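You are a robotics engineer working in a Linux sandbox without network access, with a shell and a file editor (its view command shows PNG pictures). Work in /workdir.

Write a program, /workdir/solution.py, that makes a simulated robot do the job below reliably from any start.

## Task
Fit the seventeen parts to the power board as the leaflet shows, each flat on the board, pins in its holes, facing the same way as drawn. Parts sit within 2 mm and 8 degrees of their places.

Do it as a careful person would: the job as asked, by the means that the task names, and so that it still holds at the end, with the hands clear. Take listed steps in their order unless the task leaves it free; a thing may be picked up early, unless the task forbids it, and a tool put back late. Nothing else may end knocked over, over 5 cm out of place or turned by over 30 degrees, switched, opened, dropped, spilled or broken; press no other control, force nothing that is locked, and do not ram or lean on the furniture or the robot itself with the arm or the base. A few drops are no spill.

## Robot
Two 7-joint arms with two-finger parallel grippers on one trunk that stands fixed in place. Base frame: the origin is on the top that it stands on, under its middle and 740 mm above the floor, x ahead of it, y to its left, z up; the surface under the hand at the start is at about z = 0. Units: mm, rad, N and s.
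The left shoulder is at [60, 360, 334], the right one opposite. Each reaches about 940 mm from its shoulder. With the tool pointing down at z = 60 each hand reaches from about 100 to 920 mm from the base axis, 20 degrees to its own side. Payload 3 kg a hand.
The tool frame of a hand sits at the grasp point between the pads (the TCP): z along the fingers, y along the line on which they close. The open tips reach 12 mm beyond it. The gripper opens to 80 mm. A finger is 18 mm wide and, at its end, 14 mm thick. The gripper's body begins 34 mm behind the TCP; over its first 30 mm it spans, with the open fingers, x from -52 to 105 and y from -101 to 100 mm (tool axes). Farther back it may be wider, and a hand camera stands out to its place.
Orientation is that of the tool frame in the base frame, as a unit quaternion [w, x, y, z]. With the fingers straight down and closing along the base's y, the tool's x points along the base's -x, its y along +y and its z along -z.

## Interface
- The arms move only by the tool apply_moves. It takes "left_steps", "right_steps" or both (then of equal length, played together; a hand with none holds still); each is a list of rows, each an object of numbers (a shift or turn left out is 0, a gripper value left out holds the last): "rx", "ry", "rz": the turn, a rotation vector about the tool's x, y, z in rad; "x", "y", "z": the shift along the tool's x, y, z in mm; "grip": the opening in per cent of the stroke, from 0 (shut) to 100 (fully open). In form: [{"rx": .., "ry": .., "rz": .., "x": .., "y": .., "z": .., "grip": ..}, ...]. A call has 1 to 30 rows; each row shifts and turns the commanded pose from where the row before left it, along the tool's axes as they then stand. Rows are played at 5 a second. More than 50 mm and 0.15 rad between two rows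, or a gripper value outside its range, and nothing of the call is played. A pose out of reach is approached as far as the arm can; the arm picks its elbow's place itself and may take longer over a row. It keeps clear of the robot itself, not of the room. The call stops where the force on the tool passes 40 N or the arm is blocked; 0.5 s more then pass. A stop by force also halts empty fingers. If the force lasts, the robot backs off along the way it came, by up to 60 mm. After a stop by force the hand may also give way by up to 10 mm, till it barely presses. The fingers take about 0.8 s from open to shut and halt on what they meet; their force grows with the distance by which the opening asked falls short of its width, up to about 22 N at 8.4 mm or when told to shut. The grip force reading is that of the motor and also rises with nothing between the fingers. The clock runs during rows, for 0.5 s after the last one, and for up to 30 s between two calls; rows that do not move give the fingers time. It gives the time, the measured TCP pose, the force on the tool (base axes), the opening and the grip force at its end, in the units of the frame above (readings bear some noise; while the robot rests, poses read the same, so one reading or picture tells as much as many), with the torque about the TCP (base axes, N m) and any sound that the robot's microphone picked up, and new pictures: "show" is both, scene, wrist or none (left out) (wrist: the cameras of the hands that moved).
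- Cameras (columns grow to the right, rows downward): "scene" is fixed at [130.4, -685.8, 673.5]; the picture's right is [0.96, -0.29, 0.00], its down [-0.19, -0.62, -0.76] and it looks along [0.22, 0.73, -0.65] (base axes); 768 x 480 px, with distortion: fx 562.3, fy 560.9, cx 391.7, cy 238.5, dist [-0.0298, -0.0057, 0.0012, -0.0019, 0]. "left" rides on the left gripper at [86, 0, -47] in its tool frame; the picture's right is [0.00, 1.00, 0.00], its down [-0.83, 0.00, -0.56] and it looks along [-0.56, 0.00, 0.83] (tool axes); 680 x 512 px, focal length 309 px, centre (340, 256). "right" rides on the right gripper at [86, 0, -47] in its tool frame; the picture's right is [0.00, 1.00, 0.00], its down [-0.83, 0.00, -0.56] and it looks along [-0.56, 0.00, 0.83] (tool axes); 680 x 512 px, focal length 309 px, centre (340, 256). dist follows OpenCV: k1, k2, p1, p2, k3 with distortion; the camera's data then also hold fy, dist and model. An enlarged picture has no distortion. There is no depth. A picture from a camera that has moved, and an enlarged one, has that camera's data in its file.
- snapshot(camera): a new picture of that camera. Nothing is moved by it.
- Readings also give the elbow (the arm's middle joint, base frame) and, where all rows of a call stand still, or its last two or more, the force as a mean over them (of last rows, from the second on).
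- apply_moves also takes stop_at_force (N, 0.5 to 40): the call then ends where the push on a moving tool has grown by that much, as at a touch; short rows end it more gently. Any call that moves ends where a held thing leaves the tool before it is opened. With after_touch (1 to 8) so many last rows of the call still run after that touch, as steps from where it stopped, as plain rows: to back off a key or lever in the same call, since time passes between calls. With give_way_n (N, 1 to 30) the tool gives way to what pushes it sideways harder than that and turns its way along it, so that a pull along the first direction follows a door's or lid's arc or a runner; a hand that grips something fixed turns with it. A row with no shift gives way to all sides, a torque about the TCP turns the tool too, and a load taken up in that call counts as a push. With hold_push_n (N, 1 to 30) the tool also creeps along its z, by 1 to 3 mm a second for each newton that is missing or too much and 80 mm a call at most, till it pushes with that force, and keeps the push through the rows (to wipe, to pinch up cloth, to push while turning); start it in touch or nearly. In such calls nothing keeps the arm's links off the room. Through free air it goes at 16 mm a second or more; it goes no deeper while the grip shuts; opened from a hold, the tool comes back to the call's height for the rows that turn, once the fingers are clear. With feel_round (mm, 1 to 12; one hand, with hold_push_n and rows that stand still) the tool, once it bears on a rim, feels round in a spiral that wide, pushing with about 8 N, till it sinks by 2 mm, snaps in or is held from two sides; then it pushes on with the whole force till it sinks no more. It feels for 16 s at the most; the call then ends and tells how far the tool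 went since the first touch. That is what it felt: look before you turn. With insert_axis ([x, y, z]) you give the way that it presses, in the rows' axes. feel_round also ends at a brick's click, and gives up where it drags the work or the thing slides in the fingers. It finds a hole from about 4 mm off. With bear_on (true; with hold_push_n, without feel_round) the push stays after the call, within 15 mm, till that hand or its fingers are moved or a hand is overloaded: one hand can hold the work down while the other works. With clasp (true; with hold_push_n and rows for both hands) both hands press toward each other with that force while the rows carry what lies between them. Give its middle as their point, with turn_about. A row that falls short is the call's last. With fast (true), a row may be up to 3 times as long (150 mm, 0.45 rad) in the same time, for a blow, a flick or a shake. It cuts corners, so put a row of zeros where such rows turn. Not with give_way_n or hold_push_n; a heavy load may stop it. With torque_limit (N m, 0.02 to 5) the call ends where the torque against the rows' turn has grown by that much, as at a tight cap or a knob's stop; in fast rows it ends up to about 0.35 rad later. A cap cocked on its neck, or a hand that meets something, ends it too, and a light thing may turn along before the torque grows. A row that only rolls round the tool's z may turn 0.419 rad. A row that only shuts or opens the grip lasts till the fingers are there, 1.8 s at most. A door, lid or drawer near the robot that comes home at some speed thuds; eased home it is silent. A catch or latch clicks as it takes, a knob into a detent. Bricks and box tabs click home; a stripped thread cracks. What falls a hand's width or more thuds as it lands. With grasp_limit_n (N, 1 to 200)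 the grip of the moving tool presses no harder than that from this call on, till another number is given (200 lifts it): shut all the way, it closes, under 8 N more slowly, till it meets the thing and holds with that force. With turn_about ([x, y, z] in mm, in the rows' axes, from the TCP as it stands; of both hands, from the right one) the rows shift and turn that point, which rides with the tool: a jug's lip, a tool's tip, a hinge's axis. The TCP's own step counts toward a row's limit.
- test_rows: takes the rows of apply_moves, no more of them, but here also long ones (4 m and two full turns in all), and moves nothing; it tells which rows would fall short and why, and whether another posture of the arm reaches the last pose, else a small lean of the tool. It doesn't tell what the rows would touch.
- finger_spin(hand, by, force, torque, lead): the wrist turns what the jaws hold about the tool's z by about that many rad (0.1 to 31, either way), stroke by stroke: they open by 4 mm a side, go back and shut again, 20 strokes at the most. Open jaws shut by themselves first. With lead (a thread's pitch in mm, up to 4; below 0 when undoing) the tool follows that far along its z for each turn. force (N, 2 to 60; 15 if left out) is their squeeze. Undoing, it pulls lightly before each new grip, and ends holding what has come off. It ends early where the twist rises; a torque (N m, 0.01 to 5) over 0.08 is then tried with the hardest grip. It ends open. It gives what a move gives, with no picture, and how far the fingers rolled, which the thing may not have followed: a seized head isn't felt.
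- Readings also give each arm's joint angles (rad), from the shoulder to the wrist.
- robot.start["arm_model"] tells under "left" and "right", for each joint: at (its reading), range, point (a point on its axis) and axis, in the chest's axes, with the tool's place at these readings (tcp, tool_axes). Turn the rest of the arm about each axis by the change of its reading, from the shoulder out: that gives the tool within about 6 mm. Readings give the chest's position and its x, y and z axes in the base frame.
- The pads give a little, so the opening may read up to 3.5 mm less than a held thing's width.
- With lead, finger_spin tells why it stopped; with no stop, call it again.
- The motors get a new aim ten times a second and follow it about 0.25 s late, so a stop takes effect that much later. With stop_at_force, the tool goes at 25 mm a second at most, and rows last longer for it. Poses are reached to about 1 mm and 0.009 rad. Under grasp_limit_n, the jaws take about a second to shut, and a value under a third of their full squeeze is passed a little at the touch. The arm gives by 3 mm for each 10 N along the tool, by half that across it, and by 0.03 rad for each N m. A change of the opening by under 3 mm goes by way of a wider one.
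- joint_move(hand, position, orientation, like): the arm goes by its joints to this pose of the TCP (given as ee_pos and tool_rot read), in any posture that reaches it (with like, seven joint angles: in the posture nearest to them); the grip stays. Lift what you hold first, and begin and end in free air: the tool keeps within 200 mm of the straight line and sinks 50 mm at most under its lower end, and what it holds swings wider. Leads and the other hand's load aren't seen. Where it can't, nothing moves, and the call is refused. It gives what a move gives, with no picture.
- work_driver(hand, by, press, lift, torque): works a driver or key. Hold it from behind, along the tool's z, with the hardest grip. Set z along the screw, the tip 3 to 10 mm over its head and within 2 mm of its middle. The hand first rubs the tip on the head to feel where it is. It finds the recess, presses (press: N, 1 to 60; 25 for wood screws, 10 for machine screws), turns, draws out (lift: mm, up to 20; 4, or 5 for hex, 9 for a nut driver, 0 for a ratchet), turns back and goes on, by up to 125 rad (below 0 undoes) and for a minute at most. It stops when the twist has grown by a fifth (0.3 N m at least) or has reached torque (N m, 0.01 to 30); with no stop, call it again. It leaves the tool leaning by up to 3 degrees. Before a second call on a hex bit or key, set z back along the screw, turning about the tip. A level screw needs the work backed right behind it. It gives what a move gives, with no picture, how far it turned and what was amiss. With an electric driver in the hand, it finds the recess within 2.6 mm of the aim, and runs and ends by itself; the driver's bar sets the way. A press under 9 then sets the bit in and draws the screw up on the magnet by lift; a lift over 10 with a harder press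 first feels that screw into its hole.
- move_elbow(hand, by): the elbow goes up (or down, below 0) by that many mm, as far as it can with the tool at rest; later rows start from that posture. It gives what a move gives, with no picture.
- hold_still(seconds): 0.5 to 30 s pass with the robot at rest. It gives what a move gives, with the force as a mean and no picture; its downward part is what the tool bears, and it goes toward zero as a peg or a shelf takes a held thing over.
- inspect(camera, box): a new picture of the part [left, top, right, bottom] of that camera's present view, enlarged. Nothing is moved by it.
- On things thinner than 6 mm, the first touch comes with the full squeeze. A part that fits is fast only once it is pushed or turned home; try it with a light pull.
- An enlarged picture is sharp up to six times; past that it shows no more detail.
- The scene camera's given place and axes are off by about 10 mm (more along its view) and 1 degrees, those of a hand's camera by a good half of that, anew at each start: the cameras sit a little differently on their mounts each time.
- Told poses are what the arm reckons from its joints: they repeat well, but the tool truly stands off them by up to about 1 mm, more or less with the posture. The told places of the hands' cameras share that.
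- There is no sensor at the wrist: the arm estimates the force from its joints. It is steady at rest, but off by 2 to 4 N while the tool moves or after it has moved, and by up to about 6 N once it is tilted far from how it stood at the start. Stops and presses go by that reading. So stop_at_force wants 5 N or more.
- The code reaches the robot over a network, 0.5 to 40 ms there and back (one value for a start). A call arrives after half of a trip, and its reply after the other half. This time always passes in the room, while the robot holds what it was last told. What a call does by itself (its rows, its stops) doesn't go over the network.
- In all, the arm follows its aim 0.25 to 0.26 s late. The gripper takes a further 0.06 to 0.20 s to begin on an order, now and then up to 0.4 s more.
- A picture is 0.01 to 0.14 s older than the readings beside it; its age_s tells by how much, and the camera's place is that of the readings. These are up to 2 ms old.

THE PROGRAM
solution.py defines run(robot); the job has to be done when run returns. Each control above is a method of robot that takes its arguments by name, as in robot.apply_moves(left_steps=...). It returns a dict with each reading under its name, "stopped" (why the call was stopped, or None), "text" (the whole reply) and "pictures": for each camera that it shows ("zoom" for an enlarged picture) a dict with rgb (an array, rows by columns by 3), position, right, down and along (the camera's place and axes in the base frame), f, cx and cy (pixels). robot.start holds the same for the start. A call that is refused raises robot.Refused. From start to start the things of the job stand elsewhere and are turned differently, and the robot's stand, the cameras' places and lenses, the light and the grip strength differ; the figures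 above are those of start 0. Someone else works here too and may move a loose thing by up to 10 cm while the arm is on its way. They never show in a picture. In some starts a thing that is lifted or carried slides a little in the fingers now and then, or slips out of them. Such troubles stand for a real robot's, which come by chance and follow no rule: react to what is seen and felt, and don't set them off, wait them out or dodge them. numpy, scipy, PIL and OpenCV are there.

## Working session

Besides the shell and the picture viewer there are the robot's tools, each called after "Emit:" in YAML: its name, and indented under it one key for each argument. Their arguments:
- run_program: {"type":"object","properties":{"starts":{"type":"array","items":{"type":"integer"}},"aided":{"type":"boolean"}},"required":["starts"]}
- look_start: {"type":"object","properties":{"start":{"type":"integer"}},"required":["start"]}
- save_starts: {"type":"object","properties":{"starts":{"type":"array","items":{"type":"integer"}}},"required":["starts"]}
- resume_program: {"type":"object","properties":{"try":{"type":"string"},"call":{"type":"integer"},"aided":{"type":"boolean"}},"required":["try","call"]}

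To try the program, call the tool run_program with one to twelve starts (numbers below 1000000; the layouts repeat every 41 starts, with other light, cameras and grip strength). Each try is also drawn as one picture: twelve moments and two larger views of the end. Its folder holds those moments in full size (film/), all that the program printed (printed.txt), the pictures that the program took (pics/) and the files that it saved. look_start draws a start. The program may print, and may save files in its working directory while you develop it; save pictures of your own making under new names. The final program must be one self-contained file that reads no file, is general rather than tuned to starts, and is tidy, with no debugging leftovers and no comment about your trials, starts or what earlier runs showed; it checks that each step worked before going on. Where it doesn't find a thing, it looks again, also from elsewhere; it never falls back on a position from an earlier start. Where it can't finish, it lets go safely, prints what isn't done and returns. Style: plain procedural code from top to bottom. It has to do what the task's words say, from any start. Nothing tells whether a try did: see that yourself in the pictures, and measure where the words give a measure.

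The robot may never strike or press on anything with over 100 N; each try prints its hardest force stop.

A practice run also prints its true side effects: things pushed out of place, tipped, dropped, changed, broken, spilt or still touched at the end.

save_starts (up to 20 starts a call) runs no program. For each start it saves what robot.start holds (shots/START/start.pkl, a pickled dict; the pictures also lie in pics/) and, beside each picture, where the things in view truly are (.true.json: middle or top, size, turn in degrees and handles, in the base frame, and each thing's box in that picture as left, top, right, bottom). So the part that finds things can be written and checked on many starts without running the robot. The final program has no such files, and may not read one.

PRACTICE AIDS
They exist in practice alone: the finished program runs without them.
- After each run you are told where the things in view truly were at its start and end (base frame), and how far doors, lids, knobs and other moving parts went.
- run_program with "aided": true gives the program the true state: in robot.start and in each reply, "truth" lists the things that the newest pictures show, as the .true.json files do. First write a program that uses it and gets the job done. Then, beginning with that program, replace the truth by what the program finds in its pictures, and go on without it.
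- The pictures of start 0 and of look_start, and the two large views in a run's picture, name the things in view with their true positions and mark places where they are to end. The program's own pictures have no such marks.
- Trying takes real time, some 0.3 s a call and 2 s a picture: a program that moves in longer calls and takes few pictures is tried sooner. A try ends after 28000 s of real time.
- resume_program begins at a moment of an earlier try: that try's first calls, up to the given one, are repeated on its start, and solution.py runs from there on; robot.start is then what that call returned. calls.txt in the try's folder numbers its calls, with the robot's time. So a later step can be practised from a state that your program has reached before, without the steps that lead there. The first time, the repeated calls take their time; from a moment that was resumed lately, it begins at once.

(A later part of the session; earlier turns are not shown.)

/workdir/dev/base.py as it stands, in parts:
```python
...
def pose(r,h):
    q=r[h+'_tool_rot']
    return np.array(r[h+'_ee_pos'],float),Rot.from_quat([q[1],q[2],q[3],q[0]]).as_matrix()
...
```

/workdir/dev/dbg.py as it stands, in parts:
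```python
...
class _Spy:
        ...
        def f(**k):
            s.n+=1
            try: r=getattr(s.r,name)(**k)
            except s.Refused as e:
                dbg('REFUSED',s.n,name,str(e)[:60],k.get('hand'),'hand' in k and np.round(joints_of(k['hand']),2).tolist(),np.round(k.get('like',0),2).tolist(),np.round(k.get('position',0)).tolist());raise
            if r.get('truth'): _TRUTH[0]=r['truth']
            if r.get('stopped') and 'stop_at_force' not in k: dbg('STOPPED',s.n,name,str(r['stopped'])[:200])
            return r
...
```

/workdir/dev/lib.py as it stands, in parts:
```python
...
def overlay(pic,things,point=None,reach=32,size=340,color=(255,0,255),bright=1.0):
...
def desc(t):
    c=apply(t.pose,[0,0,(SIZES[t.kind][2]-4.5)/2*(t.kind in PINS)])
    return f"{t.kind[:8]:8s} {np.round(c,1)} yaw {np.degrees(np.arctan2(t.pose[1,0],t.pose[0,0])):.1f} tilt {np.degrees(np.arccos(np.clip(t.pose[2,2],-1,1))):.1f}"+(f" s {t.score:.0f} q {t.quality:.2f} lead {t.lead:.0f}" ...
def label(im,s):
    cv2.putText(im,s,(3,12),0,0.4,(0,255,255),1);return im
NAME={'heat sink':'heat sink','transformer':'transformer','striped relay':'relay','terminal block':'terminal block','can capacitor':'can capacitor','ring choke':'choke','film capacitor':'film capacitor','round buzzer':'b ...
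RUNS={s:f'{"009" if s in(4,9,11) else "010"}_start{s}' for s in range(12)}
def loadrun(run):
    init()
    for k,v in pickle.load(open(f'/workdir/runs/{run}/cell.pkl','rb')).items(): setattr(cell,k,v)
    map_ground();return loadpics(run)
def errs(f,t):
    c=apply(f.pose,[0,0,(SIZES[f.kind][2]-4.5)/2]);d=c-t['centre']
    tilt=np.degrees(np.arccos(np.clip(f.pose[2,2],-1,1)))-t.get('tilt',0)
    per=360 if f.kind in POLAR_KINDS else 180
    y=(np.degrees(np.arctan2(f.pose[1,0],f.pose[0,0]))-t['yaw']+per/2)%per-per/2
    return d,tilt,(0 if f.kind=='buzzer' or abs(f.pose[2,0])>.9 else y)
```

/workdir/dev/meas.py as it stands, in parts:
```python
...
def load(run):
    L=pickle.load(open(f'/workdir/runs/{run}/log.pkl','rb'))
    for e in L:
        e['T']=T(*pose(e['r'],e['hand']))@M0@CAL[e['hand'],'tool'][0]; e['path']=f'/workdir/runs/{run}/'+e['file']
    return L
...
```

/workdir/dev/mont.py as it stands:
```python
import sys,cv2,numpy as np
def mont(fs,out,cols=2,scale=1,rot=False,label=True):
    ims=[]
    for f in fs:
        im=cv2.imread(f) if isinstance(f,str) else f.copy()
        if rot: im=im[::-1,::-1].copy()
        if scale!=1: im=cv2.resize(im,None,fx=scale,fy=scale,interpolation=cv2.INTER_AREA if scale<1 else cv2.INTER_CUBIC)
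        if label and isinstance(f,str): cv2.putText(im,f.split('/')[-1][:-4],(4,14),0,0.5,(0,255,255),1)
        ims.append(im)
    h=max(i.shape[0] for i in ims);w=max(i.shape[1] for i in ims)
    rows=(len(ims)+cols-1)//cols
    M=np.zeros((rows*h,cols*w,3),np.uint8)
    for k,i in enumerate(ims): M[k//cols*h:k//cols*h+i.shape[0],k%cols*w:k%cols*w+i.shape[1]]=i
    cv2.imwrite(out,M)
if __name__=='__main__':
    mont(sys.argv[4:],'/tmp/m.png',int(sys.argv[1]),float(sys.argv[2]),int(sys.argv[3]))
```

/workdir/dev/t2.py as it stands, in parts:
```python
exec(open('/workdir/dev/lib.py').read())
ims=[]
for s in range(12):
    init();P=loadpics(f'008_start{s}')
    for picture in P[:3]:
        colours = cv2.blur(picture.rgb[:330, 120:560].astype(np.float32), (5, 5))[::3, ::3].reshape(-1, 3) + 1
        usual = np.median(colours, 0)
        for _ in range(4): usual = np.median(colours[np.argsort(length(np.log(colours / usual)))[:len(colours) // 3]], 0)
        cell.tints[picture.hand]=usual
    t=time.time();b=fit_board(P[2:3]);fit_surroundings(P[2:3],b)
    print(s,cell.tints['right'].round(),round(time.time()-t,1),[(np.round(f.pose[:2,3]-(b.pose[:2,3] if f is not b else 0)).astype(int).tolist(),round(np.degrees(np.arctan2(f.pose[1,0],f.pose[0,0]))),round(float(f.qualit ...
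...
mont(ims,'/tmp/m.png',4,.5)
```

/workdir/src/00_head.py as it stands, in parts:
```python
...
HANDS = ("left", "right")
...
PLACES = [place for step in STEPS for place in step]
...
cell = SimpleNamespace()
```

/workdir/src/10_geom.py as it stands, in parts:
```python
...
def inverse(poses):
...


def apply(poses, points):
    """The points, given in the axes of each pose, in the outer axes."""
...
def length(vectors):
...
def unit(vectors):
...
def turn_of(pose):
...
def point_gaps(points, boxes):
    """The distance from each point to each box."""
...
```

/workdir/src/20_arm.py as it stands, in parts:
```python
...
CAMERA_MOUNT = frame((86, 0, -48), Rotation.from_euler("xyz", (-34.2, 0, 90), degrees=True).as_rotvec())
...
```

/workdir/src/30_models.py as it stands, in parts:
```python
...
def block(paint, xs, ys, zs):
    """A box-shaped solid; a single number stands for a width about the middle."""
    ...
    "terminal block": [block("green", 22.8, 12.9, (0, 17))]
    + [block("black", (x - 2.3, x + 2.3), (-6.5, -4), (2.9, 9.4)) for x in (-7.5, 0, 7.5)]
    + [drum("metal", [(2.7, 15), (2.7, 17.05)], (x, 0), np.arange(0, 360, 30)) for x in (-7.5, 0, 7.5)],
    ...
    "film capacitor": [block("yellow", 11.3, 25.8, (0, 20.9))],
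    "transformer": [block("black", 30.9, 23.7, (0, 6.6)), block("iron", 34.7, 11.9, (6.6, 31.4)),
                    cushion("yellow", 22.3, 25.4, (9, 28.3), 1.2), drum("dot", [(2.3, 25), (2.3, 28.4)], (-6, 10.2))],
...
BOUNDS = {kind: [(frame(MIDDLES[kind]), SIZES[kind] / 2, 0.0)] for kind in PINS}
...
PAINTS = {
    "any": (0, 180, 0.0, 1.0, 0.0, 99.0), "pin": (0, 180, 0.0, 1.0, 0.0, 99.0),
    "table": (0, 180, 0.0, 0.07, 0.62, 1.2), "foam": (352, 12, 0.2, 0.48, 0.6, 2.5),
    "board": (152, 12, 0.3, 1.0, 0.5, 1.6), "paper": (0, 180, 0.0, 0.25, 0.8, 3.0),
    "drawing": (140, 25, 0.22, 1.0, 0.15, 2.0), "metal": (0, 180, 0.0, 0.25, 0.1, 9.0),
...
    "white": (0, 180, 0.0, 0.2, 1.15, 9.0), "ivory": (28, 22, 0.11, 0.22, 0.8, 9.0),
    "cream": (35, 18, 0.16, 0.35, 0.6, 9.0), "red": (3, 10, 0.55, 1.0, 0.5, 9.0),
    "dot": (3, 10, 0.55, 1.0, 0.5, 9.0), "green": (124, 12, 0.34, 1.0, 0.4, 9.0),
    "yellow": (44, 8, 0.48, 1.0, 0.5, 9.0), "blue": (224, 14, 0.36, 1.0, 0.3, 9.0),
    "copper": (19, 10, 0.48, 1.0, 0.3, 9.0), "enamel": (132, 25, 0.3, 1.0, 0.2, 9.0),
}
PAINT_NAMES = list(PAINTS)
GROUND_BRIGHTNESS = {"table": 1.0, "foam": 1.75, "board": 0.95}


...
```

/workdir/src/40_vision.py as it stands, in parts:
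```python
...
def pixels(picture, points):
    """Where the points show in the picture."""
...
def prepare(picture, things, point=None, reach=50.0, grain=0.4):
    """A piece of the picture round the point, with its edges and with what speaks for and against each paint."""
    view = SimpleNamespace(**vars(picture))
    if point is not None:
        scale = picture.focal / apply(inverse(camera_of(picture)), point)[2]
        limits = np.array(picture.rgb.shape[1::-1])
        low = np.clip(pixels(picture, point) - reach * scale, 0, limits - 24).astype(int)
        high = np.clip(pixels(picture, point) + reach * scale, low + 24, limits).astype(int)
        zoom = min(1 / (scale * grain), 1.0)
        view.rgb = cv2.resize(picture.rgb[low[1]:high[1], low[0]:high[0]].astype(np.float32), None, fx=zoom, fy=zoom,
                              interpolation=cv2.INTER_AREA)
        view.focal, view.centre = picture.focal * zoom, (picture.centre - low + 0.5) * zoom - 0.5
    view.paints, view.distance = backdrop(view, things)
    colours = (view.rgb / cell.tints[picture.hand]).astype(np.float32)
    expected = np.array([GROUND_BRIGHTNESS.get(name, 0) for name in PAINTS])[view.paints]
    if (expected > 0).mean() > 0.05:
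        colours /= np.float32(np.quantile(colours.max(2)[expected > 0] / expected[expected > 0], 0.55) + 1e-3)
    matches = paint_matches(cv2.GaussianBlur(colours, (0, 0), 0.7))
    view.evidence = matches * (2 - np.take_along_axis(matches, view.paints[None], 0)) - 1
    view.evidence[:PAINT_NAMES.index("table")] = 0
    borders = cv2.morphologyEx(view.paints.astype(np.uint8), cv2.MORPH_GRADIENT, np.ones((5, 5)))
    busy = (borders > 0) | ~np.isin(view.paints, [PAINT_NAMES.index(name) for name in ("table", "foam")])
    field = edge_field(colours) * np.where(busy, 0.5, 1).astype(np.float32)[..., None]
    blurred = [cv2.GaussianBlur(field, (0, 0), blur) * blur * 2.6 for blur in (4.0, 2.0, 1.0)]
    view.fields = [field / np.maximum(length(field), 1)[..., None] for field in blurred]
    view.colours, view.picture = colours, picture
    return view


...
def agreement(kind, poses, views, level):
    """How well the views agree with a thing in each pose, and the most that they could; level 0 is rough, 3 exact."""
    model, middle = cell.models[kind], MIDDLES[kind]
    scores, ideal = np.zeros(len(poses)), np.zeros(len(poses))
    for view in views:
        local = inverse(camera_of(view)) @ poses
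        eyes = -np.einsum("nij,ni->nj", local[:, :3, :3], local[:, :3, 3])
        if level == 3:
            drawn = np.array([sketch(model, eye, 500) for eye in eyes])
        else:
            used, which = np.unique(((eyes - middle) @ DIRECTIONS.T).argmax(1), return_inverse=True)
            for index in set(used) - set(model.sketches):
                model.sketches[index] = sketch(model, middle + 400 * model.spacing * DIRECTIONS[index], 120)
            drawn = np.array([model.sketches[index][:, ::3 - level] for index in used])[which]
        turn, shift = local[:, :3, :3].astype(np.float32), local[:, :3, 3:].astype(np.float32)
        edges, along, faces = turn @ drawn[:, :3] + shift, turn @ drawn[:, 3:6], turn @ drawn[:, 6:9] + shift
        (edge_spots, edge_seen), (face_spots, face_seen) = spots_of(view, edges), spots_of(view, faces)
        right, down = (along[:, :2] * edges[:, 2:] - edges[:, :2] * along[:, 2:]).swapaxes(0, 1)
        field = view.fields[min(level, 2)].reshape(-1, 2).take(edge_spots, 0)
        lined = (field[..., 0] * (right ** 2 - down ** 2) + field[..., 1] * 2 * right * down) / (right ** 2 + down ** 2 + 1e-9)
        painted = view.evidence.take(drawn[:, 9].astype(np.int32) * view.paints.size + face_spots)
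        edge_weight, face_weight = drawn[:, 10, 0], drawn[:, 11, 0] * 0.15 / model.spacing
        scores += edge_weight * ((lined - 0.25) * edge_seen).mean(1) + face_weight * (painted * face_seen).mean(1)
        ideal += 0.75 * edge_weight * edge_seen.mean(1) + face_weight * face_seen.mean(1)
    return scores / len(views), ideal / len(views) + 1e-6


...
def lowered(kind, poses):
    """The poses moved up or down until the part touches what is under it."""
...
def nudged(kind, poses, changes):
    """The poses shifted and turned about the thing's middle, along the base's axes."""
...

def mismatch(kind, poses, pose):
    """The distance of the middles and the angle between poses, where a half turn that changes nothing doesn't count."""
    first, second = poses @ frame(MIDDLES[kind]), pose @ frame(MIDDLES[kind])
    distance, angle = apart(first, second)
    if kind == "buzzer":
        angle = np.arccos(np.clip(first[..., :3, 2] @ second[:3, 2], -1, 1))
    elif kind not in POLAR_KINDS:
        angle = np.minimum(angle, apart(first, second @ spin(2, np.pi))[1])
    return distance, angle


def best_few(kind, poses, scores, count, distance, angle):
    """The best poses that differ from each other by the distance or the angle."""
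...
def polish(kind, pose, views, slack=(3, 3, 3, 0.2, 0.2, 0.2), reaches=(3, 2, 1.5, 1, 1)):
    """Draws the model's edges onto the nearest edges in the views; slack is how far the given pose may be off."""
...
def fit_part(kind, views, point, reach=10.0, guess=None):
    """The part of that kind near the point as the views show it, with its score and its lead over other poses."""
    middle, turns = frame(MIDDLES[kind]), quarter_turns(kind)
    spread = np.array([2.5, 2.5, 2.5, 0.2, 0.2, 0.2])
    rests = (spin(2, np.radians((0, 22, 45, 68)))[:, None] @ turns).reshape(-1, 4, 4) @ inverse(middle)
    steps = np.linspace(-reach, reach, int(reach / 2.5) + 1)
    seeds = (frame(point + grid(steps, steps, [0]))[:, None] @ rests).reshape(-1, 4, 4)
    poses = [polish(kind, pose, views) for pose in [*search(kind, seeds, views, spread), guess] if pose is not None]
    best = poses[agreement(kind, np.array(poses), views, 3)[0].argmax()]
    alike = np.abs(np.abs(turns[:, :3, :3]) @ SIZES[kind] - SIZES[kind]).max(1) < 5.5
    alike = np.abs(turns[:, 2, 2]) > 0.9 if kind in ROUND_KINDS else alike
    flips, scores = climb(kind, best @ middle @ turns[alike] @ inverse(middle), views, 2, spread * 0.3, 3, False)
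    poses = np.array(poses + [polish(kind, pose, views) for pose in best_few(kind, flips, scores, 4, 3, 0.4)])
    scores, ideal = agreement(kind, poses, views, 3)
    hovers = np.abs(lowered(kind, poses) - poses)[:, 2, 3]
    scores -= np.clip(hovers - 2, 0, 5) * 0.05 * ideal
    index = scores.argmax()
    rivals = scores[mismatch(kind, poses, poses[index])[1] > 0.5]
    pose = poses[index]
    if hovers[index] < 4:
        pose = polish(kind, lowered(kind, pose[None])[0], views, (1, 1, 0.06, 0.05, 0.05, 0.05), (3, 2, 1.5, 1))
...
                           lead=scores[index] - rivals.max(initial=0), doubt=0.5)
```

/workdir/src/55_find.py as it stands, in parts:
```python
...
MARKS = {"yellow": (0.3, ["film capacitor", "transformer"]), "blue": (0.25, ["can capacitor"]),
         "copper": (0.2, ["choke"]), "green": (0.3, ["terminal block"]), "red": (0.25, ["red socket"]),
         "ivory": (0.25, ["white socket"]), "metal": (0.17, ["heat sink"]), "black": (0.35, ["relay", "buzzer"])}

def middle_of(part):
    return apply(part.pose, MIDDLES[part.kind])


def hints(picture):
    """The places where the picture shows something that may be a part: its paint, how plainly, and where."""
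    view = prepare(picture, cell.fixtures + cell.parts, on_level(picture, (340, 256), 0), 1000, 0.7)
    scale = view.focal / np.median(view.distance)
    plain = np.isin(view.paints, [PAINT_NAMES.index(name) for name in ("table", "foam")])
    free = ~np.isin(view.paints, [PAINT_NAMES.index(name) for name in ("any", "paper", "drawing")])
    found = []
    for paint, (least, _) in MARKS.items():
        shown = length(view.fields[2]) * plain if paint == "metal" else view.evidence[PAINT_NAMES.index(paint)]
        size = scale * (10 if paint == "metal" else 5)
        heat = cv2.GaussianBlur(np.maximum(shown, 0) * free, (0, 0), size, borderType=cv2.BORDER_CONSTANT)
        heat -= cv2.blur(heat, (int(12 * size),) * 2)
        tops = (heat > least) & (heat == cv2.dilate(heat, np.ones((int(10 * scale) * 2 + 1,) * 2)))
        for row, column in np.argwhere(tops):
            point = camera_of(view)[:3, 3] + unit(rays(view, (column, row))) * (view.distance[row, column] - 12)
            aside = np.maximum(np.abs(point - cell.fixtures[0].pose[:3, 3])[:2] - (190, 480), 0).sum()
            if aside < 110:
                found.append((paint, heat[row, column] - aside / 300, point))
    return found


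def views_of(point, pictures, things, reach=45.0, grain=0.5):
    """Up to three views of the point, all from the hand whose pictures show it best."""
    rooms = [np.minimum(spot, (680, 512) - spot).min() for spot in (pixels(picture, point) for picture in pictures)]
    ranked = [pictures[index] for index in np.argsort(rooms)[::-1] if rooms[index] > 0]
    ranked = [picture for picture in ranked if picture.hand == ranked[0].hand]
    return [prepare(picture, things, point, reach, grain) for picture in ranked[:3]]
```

```bash
cd /workdir && python3 - <<'E'
p='src/30_models.py';s=open(p).read()
s=s.replace('''    "black": (0, 180, 0.0, 0.3, 0.0, 1.0), "iron": (0, 180, 0.0, 0.3, 0.0, 1.0),
''','''    "black": (0, 180, 0.0, 0.3, 0.0, 0.85),
''').replace('block("iron"','block("black"')
open(p,'w').write(s)
p='src/40_vision.py';s=open(p).read()
s=s.replace('''def mismatch(''','''def levelled(kind, pose):
    """The pose turned onto the side of the part that it is nearest to lying on."""
    up = pose[:3, np.abs(pose[2, :3]).argmax()]
    axis = np.cross(up * np.sign(up[2]), (0, 0, 1))
    return nudged(kind, pose, np.r_[0, 0, 0, unit(axis) * np.arcsin(length(axis))])


def mismatch(''')
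s=s.replace('''    poses = np.array(poses + [polish(kind, pose, views) for pose in best_few(kind, flips, scores, 4, 3, 0.4)])
''','''    others = [*best_few(kind, flips, scores, 4, 3, 0.4), *lowered(kind, levelled(kind, best)[None])]
    poses = np.array(poses + [polish(kind, pose, views) for pose in others])
''')
open(p,'w').write(s)
p='src/55_find.py';s=open(p).read()
s=s.replace('''            aside = np.maximum(np.abs(point - cell.fixtures[0].pose[:3, 3])[:2] - (190, 480), 0).sum()
            if aside < 110:
                found.append((paint, heat[row, column] - aside / 300, point))
''','''            if np.all(np.abs(point - cell.fixtures[0].pose[:3, 3])[:2] < WORK_AREA):
                found.append((paint, heat[row, column], point))
''').replace('''

def middle_of''','''WORK_AREA = (290, 535)


def middle_of''')
s+='''

def gap_to_parts(point, parts):
    return min((point_gaps(apply(inverse(part.pose), point), BOUNDS[part.kind])[0] for part in parts), default=99)


def missing(kind):
    return sum(place[0] == kind for place in PLACES) - sum(part.kind == kind for part in cell.parts)


def spot_parts(pictures):
    """Adds the missing parts that the pictures show to the known ones."""
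    found = [hint for picture in pictures for hint in hints(picture)]
    tried, doubtful = [], []
    for paint, _, point in sorted(found, key=lambda hint: (list(MARKS).index(hint[0]), -hint[1])):
        kinds = MARKS[paint][1]
        known = any(paint == other and length(point - place) < 12 for other, place in tried)
        if known or not any(missing(kind) > 0 for kind in kinds) or gap_to_parts(point, cell.parts) < 5:
            continue
        tried.append((paint, point))
        views = views_of(point, pictures, cell.fixtures + cell.parts)
        part = max((fit_part(kind, views, point) for kind in kinds), key=lambda part: part.score)
        if part.quality > 0.42 and missing(part.kind) > 0:
            cell.parts.append(part)
        elif part.quality > 0.2:
            doubtful.append(part)
    for part in sorted(doubtful, key=lambda part: -part.quality):
        refuted = [other for other in cell.refuted if other.kind == part.kind]
        if missing(part.kind) > 0 and gap_to_parts(middle_of(part), cell.parts + refuted) > 5:
            cell.parts.append(part)
'''
s=s.replace('if rooms[index] > 0]','if rooms[index] >= min(max(rooms), 10)]')
open(p,'w').write(s)
p='src/40_vision.py';s=open(p).read()
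s=s.replace('''        ideal += 0.75 * edge_weight * edge_seen.mean(1) + face_weight * face_seen.mean(1)
    return scores / len(views), ideal / len(views) + 1e-6''','''        ideal += (0.75 * edge_weight + face_weight) * (0.3 + 0.7 * face_seen.mean(1))
    return scores / len(views), ideal / len(views)''')
open(p,'w').write(s)
E
cat > dev/t5.py <<'E'
exec(open('/workdir/dev/lib.py').read())
from multiprocessing import Pool
def one(s):
    P=loadrun(RUNS[s]);T=[p for p in P if p.tag=='tile'];tr=[];cell.refuted=[]
    for p in P:
        if isinstance(p.tag,dict) and p.tag not in tr: tr.append(p.tag)
    t0=time.time();spot_parts(T);msg=[]
    for t in tr:
        fs=[f for f in cell.parts if f.kind==NAME[t['name']] and length(middle_of(f)-t['centre'])<15]
        if not fs: msg.append(('MISS',t['name'],t['centre']));continue
        d,ti,y=errs(fs[0],t)
        if length(d)>3 or abs(ti)>8 or abs(y)>8: msg.append((t['name'],d.round().tolist(),round(ti),round(y),round(fs[0].quality,2),round(fs[0].lead)))
    w=min(cell.parts,key=lambda f:f.quality)
    print(s,len(cell.parts),round(time.time()-t0),w.kind,round(w.quality,2),msg,flush=True)
    pickle.dump(cell.parts,open(f'/tmp/parts{s}.pkl','wb'))
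Pool(2).map(one,range(12),1)
E
time python3 dev/t5.py; python3 dev/t2.py | tail -12
```

```text
1 17 23 relay 0.3 []
0 17 31 choke 0.39 [('wide white socket', [-0.0, 1.0, -0.0], 8, 0, np.float64(0.52), 37)]
2 17 10 choke 0.43 []
3 17 17 relay 0.36 []
4 17 37 choke 0.34 [('MISS', 'heat sink', [282.0, 71.0, 21.0]), ('striped relay', [-1.0, 3.0, 0.0], 0, 1, np.float64(0.46), 55), ('terminal block', [-1.0, 3.0, 1.0], -1, 0, np.float64(0.53), 27)]
5 17 25 heat sink 0.4 []
7 16 19 heat sink 0.4 [('MISS', 'terminal block', [172.0, 81.0, 7.0])]
6 16 24 heat sink 0.4 [('MISS', 'ring choke', [363.0, -173.0, 7.0]), ('MISS', 'heat sink', [438.0, 345.0, 16.0])]
8 17 12 transformer 0.46 []
9 17 28 relay 0.25 []
10 17 27 relay 0.32 [('striped relay', [-0.0, -1.0, -0.0], 10, 6, np.float64(0.59), 36)]
11 17 17 choke 0.38 [('terminal block', [-0.0, -1.0, 0.0], 8, 1, np.float64(0.55), 22)]
0 [112. 117. 114.] 0.6 [([311, 71], -90, 0.57), ([0, 262], 0, 0.74), ([-4, -238], -2, 0.84), ([151, -13], 11, 0.43)]
1 [82. 85. 80.] 0.4 [([262, 72], -90, 0.54), ([2, 264], 0, 0.76), ([-2, -265], -1, 0.82), ([168, 85], 0, 0.44)]
2 [105. 110. 103.] 0.5 [([321, 117], -90, 0.44), ([0, 258], 0, 0.69), ([9, -252], -5, 0.79), ([173, 24], 4, 0.4)]
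3 [111. 112. 102.] 0.5 [([317, -28], -91, 0.62), ([6, 241], -5, 0.71), ([0, -287], -5, 0.87), ([189, 15], 0, 0.38)]
4 [77. 87. 81.] 0.5 [([222, -76], -90, 0.45), ([-1, 264], 0, 0.8), ([-13, -253], 2, 0.79), ([176, 19], 3, 0.53)]
5 [82. 86. 86.] 0.4 [([307, 29], -90, 0.61), ([-2, 264], 1, 0.76), ([0, -263], 1, 0.77), ([163, 39], -2, 0.41)]
6 [102. 110. 107.] 0.4 [([316, 21], -90, 0.54), ([21, 291], -9, 0.74), ([13, -300], -1, 0.75), ([151, -100], 0, 0.42)]
7 [95. 92. 85.] 0.4 [([312, 17], -90, 0.48), ([1, 260], 0, 0.77), ([-18, -261], 0, 0.71), ([141, 11], -4, 0.35)]
8 [81. 83. 81.] 0.4 [([316, 14], -90, 0.65), ([-2, 262], 1, 0.76), ([1, -267], 0, 0.82), ([180, 40], -2, 0.52)]
9 [102. 105. 103.] 0.4 [([323, -83], -90, 0.55), ([0, 259], 0, 0.67), ([-3, -262], 0, 0.81), ([131, -16], -3, 0.5)]
10 [106. 113. 107.] 0.5 [([323, 27], -91, 0.52), ([3, 267], -1, 0.69), ([-69, -300], -4, 0.71), ([168, -38], 4, 0.45)]
11 [112. 120. 124.] 0.5 [([317, -380], -90, 0.45), ([1, 263], 0, 0.86), ([5, -243], -2, 0.48), ([176, 7], -3, 0.56)]
real	2m23.989s
user	4m36.589s
sys	0m1.728s
```

```bash
cd /workdir && cat > /tmp/a.py <<'E'
exec(open('/workdir/dev/lib.py').read())
ims=[]
for s,k,c in((4,'heat sink',(282,71,21)),(7,'terminal block',(172,81,7)),(6,'choke',(363,-173,7)),(6,'heat sink',(438,345,16))):
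    P=loadrun(RUNS[s]);T=[p for p in P if p.tag=='tile'];c=np.array(c,float);K=pickle.load(open(f'/tmp/parts{s}.pkl','rb'))
    V=views_of(c,T,cell.fixtures);f=fit_part(k,V,c);print(s,desc(f),[desc(o) for o in K if o.kind==k],[(h[0],round(float(h[1]),2),(h[2]-c).round()) for p in T for h in hints(p) if k in MARKS[h[0]][1] and length(h[2]-c)<35])
    ims+=[label(overlay(v.picture,K,c,size=300,reach=50,bright=1.3),v.picture.file) for v in (V*3)[:3]]
mont(ims,'/tmp/m.png',6)
for s in range(12):
    loadrun(RUNS[s]);print(s,[np.r_[(inverse(CAMERA_MOUNT)@cell.mounts[h])[:3,3],np.degrees(turn_of(inverse(CAMERA_MOUNT)@cell.mounts[h]))].round(1) for h in HANDS],(inverse(cell.boards['left'])@cell.boards['right'])[:3,3].round(1))
E
python3 /tmp/a.py
```

```text
4 heat sin [280.5  74.2  22.4] yaw -18.0 tilt 1.5 s 159 q 0.27 lead 6 ['heat sin [ 97.5 133.    7.4] yaw 145.0 tilt 90.8 s 440 q 0.50 lead 36', 'heat sin [ 446.  -263.8   27.7] yaw 14.9 tilt 127.8 s 116 q 0.41 lead 2'] [('metal', 0.29, array([-11.,  11., -11.])), ('metal', 0.25, array([ 12.,   6., -11.])), ('metal', 0.27, array([-8.,  9., -9.])), ('metal', 0.24, array([13.,  2., -9.])), ('metal', 0.25, array([ 10.,   1., -11.])), ('metal', 0.23, array([-7.,  2., -9.]))]
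7 terminal [171.8  81.5   6.5] yaw 161.8 tilt 89.4 s 49 q 0.20 lead 35 ['terminal [457.6 309.9   6.7] yaw 155.6 tilt 90.4 s 182 q 0.71 lead 42', 'terminal [199.  148.3   6.4] yaw 68.0 tilt 90.0 s 187 q 0.61 lead 35'] [('green', 0.75, array([-4.,  5.,  5.])), ('green', 0.68, array([-6.,  5.,  3.])), ('green', 0.64, array([-6.,  2.,  3.])), ('green', 0.77, array([-3.,  3.,  5.]))]
6 choke    [ 364.1 -173.8    7.8] yaw 178.4 tilt 93.7 s 26 q 0.07 lead 26 [] [('copper', 0.59, array([-1.,  6.,  2.])), ('copper', 0.49, array([-5.,  5.,  4.])), ('copper', 0.55, array([8., 4., 4.])), ('copper', 0.49, array([-6.,  4.,  3.])), ('copper', 0.52, array([7., 3., 4.])), ('copper', 0.56, array([-2.,  4.,  2.]))]
6 heat sin [438.3 344.9  15.2] yaw -69.5 tilt 61.2 s 224 q 0.28 lead 13 ['heat sin [321.1 397.1  19.8] yaw 54.1 tilt 76.4 s 274 q 0.41 lead 3', 'heat sin [194.6 386.9   7.4] yaw -85.6 tilt 87.3 s 350 q 0.40 lead 26'] [('metal', 0.38, array([ 3., 10., -5.])), ('metal', 0.37, array([  4., -10.,  -5.])), ('metal', 0.38, array([ 1., 16., -4.])), ('metal', 0.43, array([  5., -13.,  -4.])), ('metal', 0.36, array([ 1., 13., -4.])), ('metal', 0.48, array([  3., -14.,  -4.])), ('metal', 0.32, array([ 2., 20., -7.])), ('metal', 0.36, array([ 6.,  0., -7.]))]
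0 [array([ 0.2, -0.1,  6.5, -0.6,  0.2,  0.6]), array([-1.4,  5.6,  7.1,  0.4,  0.4,  0.1])] [0.5 0.1 1.3]
1 [array([ 0.7,  5.8,  8.5,  0.1, -0.3, -0.8]), array([ 0.6,  1.3,  4.9,  0. , -0. , -0.3])] [ 0.9  0.2 -0.6]
2 [array([-3.8, -2.9, -8.5,  0.2, -0.3,  0.5]), array([ 4.1, -0.5, -4.8,  0.3,  0.1, -0.3])] [-0.3 -0.   1.2]
3 [array([ 4.6, -1.1, -0.2, -0.3,  0.3,  0.1]), array([ 0. ,  4. ,  4.8,  0.9,  0.1, -1. ])] [ 0.4 -0.2  1.6]
4 [array([-1. ,  5.9,  4.9,  0.3,  0.1, -0.4]), array([-0.3, -3.2,  3.5,  0.6, -0.4,  0.3])] [-1.  -0.2 -1.1]
5 [array([ 3.8, -1.2, -2.2,  0.1,  0.7,  0.3]), array([-3.8,  7.3,  2.6,  0. , -0.6,  0.3])] [-0.4  0.9  0.6]
6 [array([-1.1,  1.3, -4.8,  0.1,  0.2,  0.3]), array([-1.9, -3.5, 11.5, -0. ,  0.3, -0.5])] [0.5 0.4 1.2]
7 [array([-4.3, -1.3,  6.1,  0.6, -0.1,  0.3]), array([-0.6,  2.9, -2.5, -0.1,  0.4, -0. ])] [-0.1 -0.1 -0.6]
8 [array([ 1. , -2.5, -9.2, -0.5,  0.4, -0.1]), array([ 1.6, -0.7,  4.9,  0.2,  0.5,  0.3])] [ 0.1  0.  -0.4]
9 [array([ -0.4,  -3.9, -13.9,   0.2,  -0.1,  -0.9]), array([ 1.2, -5. , -6.3,  0.1,  0.3, -0.3])] [-0.5  0.1 -1.6]
10 [array([ 2.5,  1.9,  6.7, -0.3, -0. ,  0.2]), array([-6. , -3.2,  8.1,  0.6,  0.2, -0.7])] [-1.   1.3  0.3]
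11 [array([-1.3, -0.4,  1.6, -0.2, -0. ,  0.3]), array([ 2.4,  3.3,  1.1,  0.8, -0.4, -0.1])] [-0.1  0.4  0.9]
```

View /tmp/m.png

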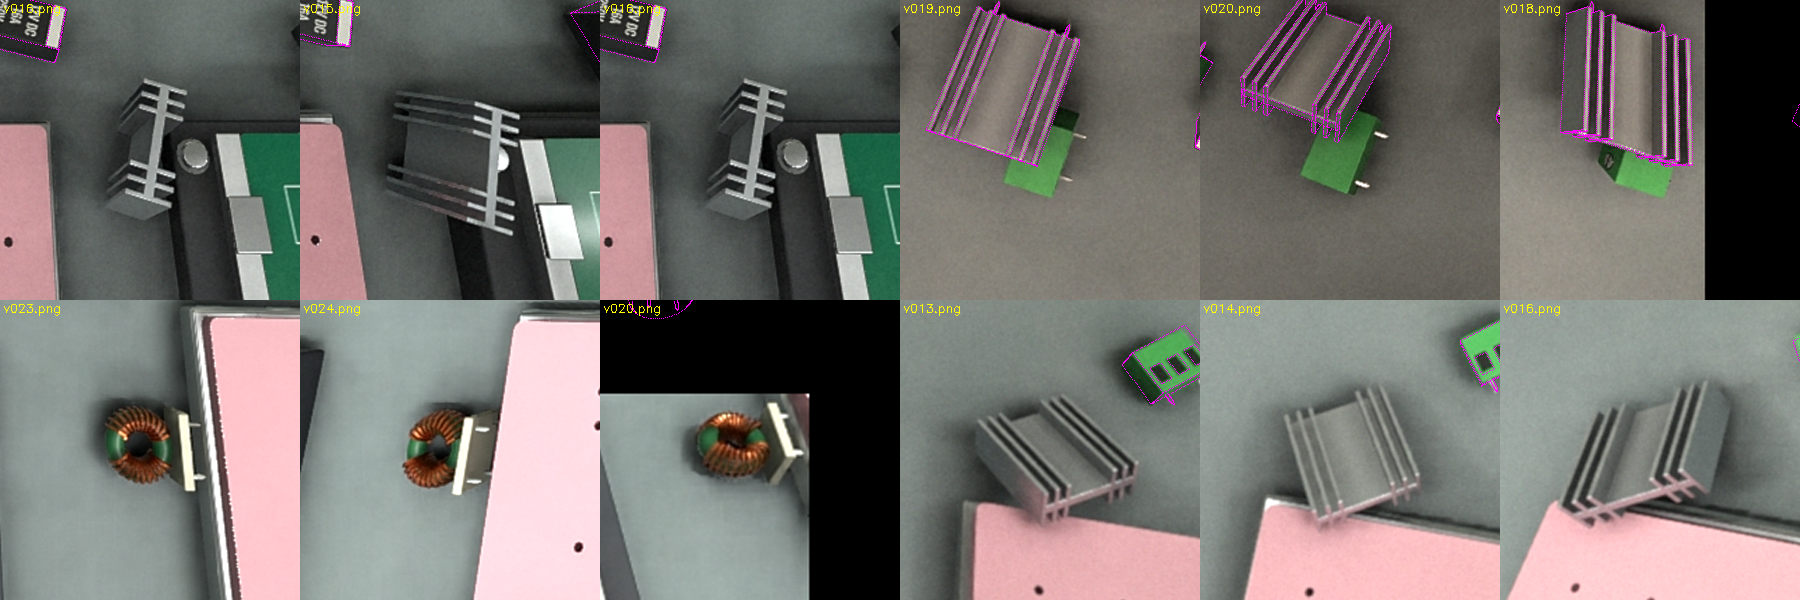

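```bash
cd /workdir && python3 - <<'E'
p='src/30_models.py';s=open(p).read()
s=s.replace('''PAINT_NAMES = list(PAINTS)
''','''PAINT_NAMES = list(PAINTS)
PAINT_WORTH = np.float32([{"any": 0, "pin": 0, "metal": 0.15}.get(name, 1) for name in PAINTS])
''').replace('"copper": (19, 10, 0.48, 1.0, 0.3, 9.0), "enamel": (132, 25, 0.3, 1.0, 0.2, 9.0)','"copper": (22, 13, 0.4, 1.0, 0.12, 9.0), "enamel": (132, 25, 0.28, 1.0, 0.12, 9.0)')
s=s.replace('"cream": (35, 18, 0.16, 0.35, 0.6, 9.0)','"cream": (35, 22, 0.14, 0.35, 0.45, 9.0)')
open(p,'w').write(s)
p='src/40_vision.py';s=open(p).read()
s=s.replace('''    view.evidence = matches * (2 - np.take_along_axis(matches, view.paints[None], 0)) - 1
    view.evidence[:PAINT_NAMES.index("table")] = 0
''','''    evidence = matches * (2 - np.take_along_axis(matches, view.paints[None], 0)) - 1
    view.evidence = np.minimum(evidence, PAINT_WORTH[:, None, None])
''').replace('''        painted = view.evidence.take(drawn[:, 9].astype(np.int32) * view.paints.size + face_spots)
''','''        paints = drawn[:, 9].astype(np.int32)
        painted = view.evidence.take(paints * view.paints.size + face_spots)
''').replace('''(0.75 * edge_weight + face_weight) * (0.3''','''(0.75 * edge_weight + face_weight * PAINT_WORTH[paints].mean(1)) * (0.3''')
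open(p,'w').write(s)
p='src/55_find.py';s=open(p).read()
s=s.replace('elif part.quality > 0.2:','elif part.quality > 0.1:')
open(p,'w').write(s)
E
time python3 dev/t5.py; python3 dev/t3.py 2
```

```text
0 17 23 choke 0.43 [('wide white socket', [-0.0, 1.0, -1.0], 13, 0, np.float64(0.53), 21)]
1 17 27 relay 0.3 []
2 17 12 relay 0.44 []
3 17 20 relay 0.36 [('heat sink', [2.0, -3.0, 2.0], 2, 0, np.float64(0.49), 5)]
5 17 11 relay 0.44 []
4 17 41 choke 0.38 [('MISS', 'heat sink', [282.0, 71.0, 21.0]), ('striped relay', [-1.0, 3.0, 0.0], 0, 1, np.float64(0.46), 55), ('terminal block', [-1.0, 3.0, 1.0], -1, 0, np.float64(0.55), 23), ('terminal block', [-1.0, 3.0, 0.0], -5, -179, np.float64(0.56), 3)]
6 17 28 choke 0.14 [('MISS', 'heat sink', [195.0, 387.0, 7.0])]
7 17 13 terminal block 0.2 []
8 17 12 choke 0.44 [('heat sink', [-4.0, -4.0, 0.0], -1, -180, np.float64(0.5), 11)]
9 17 20 relay 0.27 []
10 17 23 relay 0.32 [('striped relay', [-0.0, -1.0, -0.0], 8, 5, np.float64(0.59), 30)]
11 17 18 choke 0.41 [('terminal block', [-0.0, -1.0, 0.0], 8, 1, np.float64(0.56), 18)]
buzzer          12/12 dt 0.27 d [ 0.08 -0.12  0.2 ] [0.56 0.45 0.18] tilt/yaw [1.64 0.  ] q [0.66 0.81] lead [14. 25. 29.]
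white socket    12/12 dt 0.29 d [-0.16 -0.15 -0.18] [0.41 0.38 0.19] tilt/yaw [0.72 0.5 ] q [0.48 0.6 ] lead [13. 34. 40.]
terminal block  36/36 dt 0.34 d [-0.03  0.23 -0.5 ] [0.6  0.67 0.28] tilt/yaw [0.98 0.42] q [0.51 0.72] lead [ 8. 35. 48.]
relay           36/36 dt 0.31 d [ 0.06  0.05 -0.23] [0.6  0.57 0.19] tilt/yaw [1.45 0.41] q [0.31 0.58] lead [16. 42. 52.]
choke           11/11 dt 0.93 d [ 0.21  0.04 -0.27] [0.35 0.6  0.2 ] tilt/yaw [1.07 0.83] q [0.38 0.51] lead [144. 154. 171.]
film capacitor  24/24 dt 0.28 d [-0.1  -0.14 -0.11] [0.57 0.55 0.25] tilt/yaw [0.95 0.18] q [0.66 0.82] lead [ 6. 15. 23.]
transformer     12/12 dt 0.84 d [ 0.01 -0.14 -0.44] [0.49 0.47 0.28] tilt/yaw [0.59 0.43] q [0.45 0.57] lead [25. 28. 36.]
can capacitor   24/24 dt 0.45 d [-0.04 -0.09 -0.06] [0.61 0.69 0.24] tilt/yaw [0.81 0.35] q [0.59 0.75] lead [ 7. 19. 25.]
heat sink       23/23 dt 0.94 d [-0.2  -0.07 -0.18] [0.51 0.45 0.39] tilt/yaw [0.37 0.45] q [0.41 0.59] lead [ 3. 14. 20.]
real	2m11.931s
user	4m14.220s
sys	0m2.931s
```

```bash
cd /workdir && cat > /tmp/a.py <<'E'
exec(open('/workdir/dev/lib.py').read())
ims=[]
for s in (4,6):
    P=loadrun(RUNS[s]);T=[p for p in P if p.tag=='tile'];K=pickle.load(open(f'/tmp/parts{s}.pkl','rb'))
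    for f in K:
        if f.kind=='heat sink' or (s==6 and f.kind=='choke'):
            c=middle_of(f);V=views_of(c,T,cell.fixtures);print(s,desc(f),len(V),[np.round(agreement(f.kind,f.pose[None],[v],3)).ravel() for v in V])
            ims+=[label(overlay(v.picture,K,c,size=280,reach=50 if f.kind!='choke' else 22,bright=1.1),v.picture.file) for v in (V*3)[:2]]
            if f.kind=='choke':
                v=V[0];ims+=[cv2.resize(np.uint8(np.dstack([v.evidence[PAINT_NAMES.index(n)] for n in('cream','enamel','copper')])[::-1,::-1]*127+127),(280,280)),cv2.resize(np.uint8(np.clip(v.colours[::-1,::-1,::-1]*120,0,255)),(280,280))]
mont(ims,'/tmp/m.png',6)
E
python3 /tmp/a.py
```

```text
4 heat sin [ 97.5 133.    7.3] yaw 145.0 tilt 90.8 s 322 q 0.56 lead 32 2 [array([304., 579.]), array([342., 581.])]
4 heat sin [ 434.9 -263.8   24.8] yaw 17.3 tilt 57.3 s 107 q 0.46 lead 1 2 [array([334., 318.]), array([-10., 206.])]
6 heat sin [337.6 394.9  19.5] yaw 56.3 tilt 77.5 s 313 q 0.72 lead 0 3 [array([-155.,  592.]), array([-130.,  542.]), array([-150.,  512.])]
6 heat sin [437.6 344.9  15.3] yaw -70.3 tilt 61.9 s 197 q 0.37 lead 20 3 [array([208., 538.]), array([186., 518.]), array([107., 531.])]
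6 choke    [ 364.  -173.8    7.7] yaw 177.8 tilt 93.9 s 54 q 0.14 lead 54 3 [array([ 45., 359.]), array([ 99., 387.]), array([  3., 382.])]
```

View /tmp/m.png

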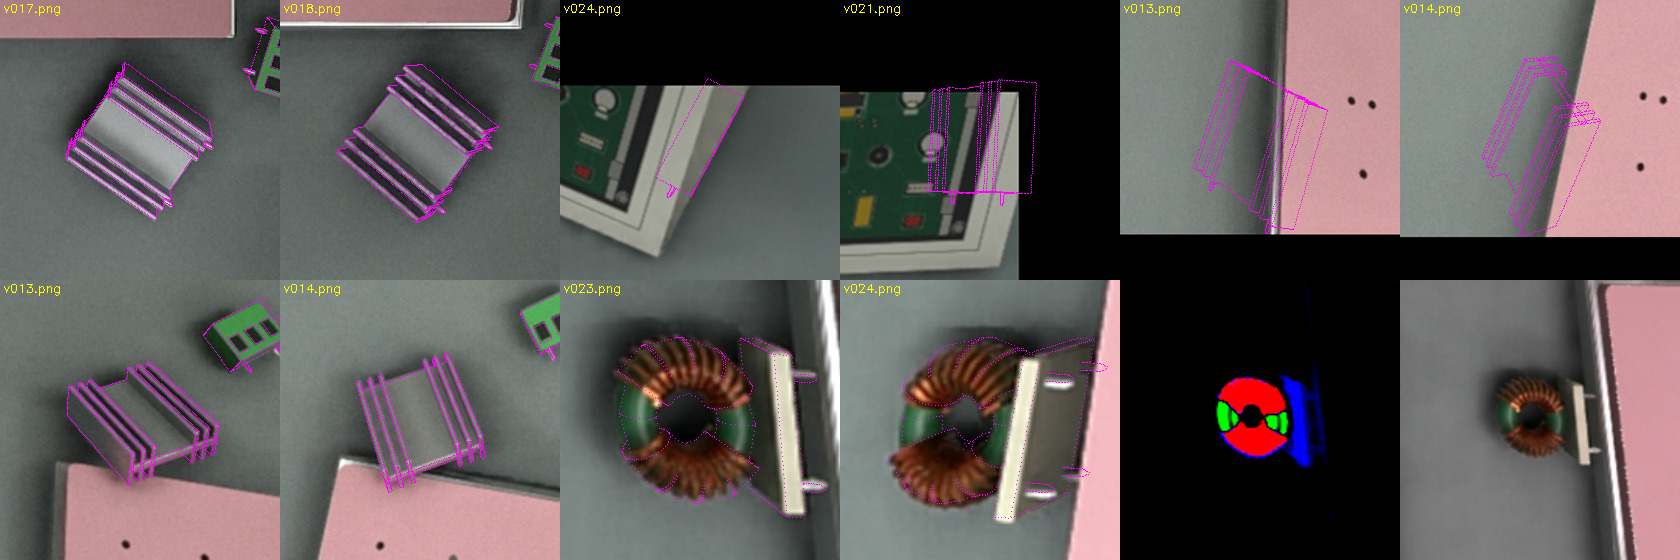

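```bash
cd /workdir && python3 - <<'E'
p='src/40_vision.py';s=open(p).read()
s=s.replace('''        ideal += (0.75 * edge_weight + face_weight * PAINT_WORTH[paints].mean(1)) * (0.3 + 0.7 * face_seen.mean(1))
''','''        shown = 0.3 + 0.7 * np.maximum(edge_seen.mean(1), face_seen.mean(1))
        ideal += shown * (0.75 * edge_weight + face_weight * PAINT_WORTH[paints].mean(1))
''')
s=s.replace('''    return SimpleNamespace(kind=kind, pose=pose, score=scores[index], quality=scores[index] / ideal[index],
''','''    shares = sorted(np.divide(*agreement(kind, poses[[index]], [view], 3))[0] for view in views)
    return SimpleNamespace(kind=kind, pose=pose, score=scores[index], quality=([shares[0] / 3] + shares)[-2],
''')
open(p,'w').write(s)
p='src/55_find.py';s=open(p).read()
a=s.index('    rooms = [');b=s.index('def gap_to_parts')
s=s[:a]+'''    def room(picture):
        spot = pixels(picture, point)
        return np.minimum(spot, (680, 512) - spot).min()

    hand = max(HANDS, key=lambda hand: sum(np.clip(room(other), 0, 50) for other in pictures if other.hand == hand))
    ranked = sorted((other for other in pictures if other.hand == hand and room(other) > 10), key=room, reverse=True)
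    return [prepare(picture, things, point, reach, grain) for picture in ranked[:3]]


'''+s[b:]
s=s.replace('''        part = max((fit_part''','''        if not views:
            continue
        part = max((fit_part''').replace('part.quality > 0.42','part.quality > 0.36').replace('part.quality > 0.1:','part.quality > 0.06:')
open(p,'w').write(s)
E
sed -i 's/round(fs\[0\].quality,2)/round(float(fs[0].quality),2)/' dev/t5.py; time python3 dev/t5.py
```

```text
0 17 24 terminal block 0.37 [('wide white socket', [-0.0, 1.0, -1.0], 13, 0, 0.63, 37)]
1 17 29 relay 0.32 []
2 17 12 choke 0.37 []
3 17 25 transformer 0.33 [('MISS', 'striped relay', [365.0, 361.0, 11.0])]
4 17 29 heat sink 0.25 [('MISS', 'heat sink', [282.0, 71.0, 21.0]), ('striped relay', [-1.0, 3.0, 0.0], 0, 1, 0.4, 56), ('terminal block', [-1.0, 2.0, 1.0], -1, 0, 0.67, 28)]
5 17 12 relay 0.39 []
7 17 12 terminal block 0.21 []
8 17 13 transformer 0.45 []
6 17 27 choke 0.11 []
9 17 21 terminal block 0.2 []
10 17 23 relay 0.27 []
11 17 15 transformer 0.38 [('terminal block', [-0.0, -1.0, 0.0], 8, 1, 0.51, 18)]
real	2m13.867s
user	4m8.956s
sys	0m2.326s
```

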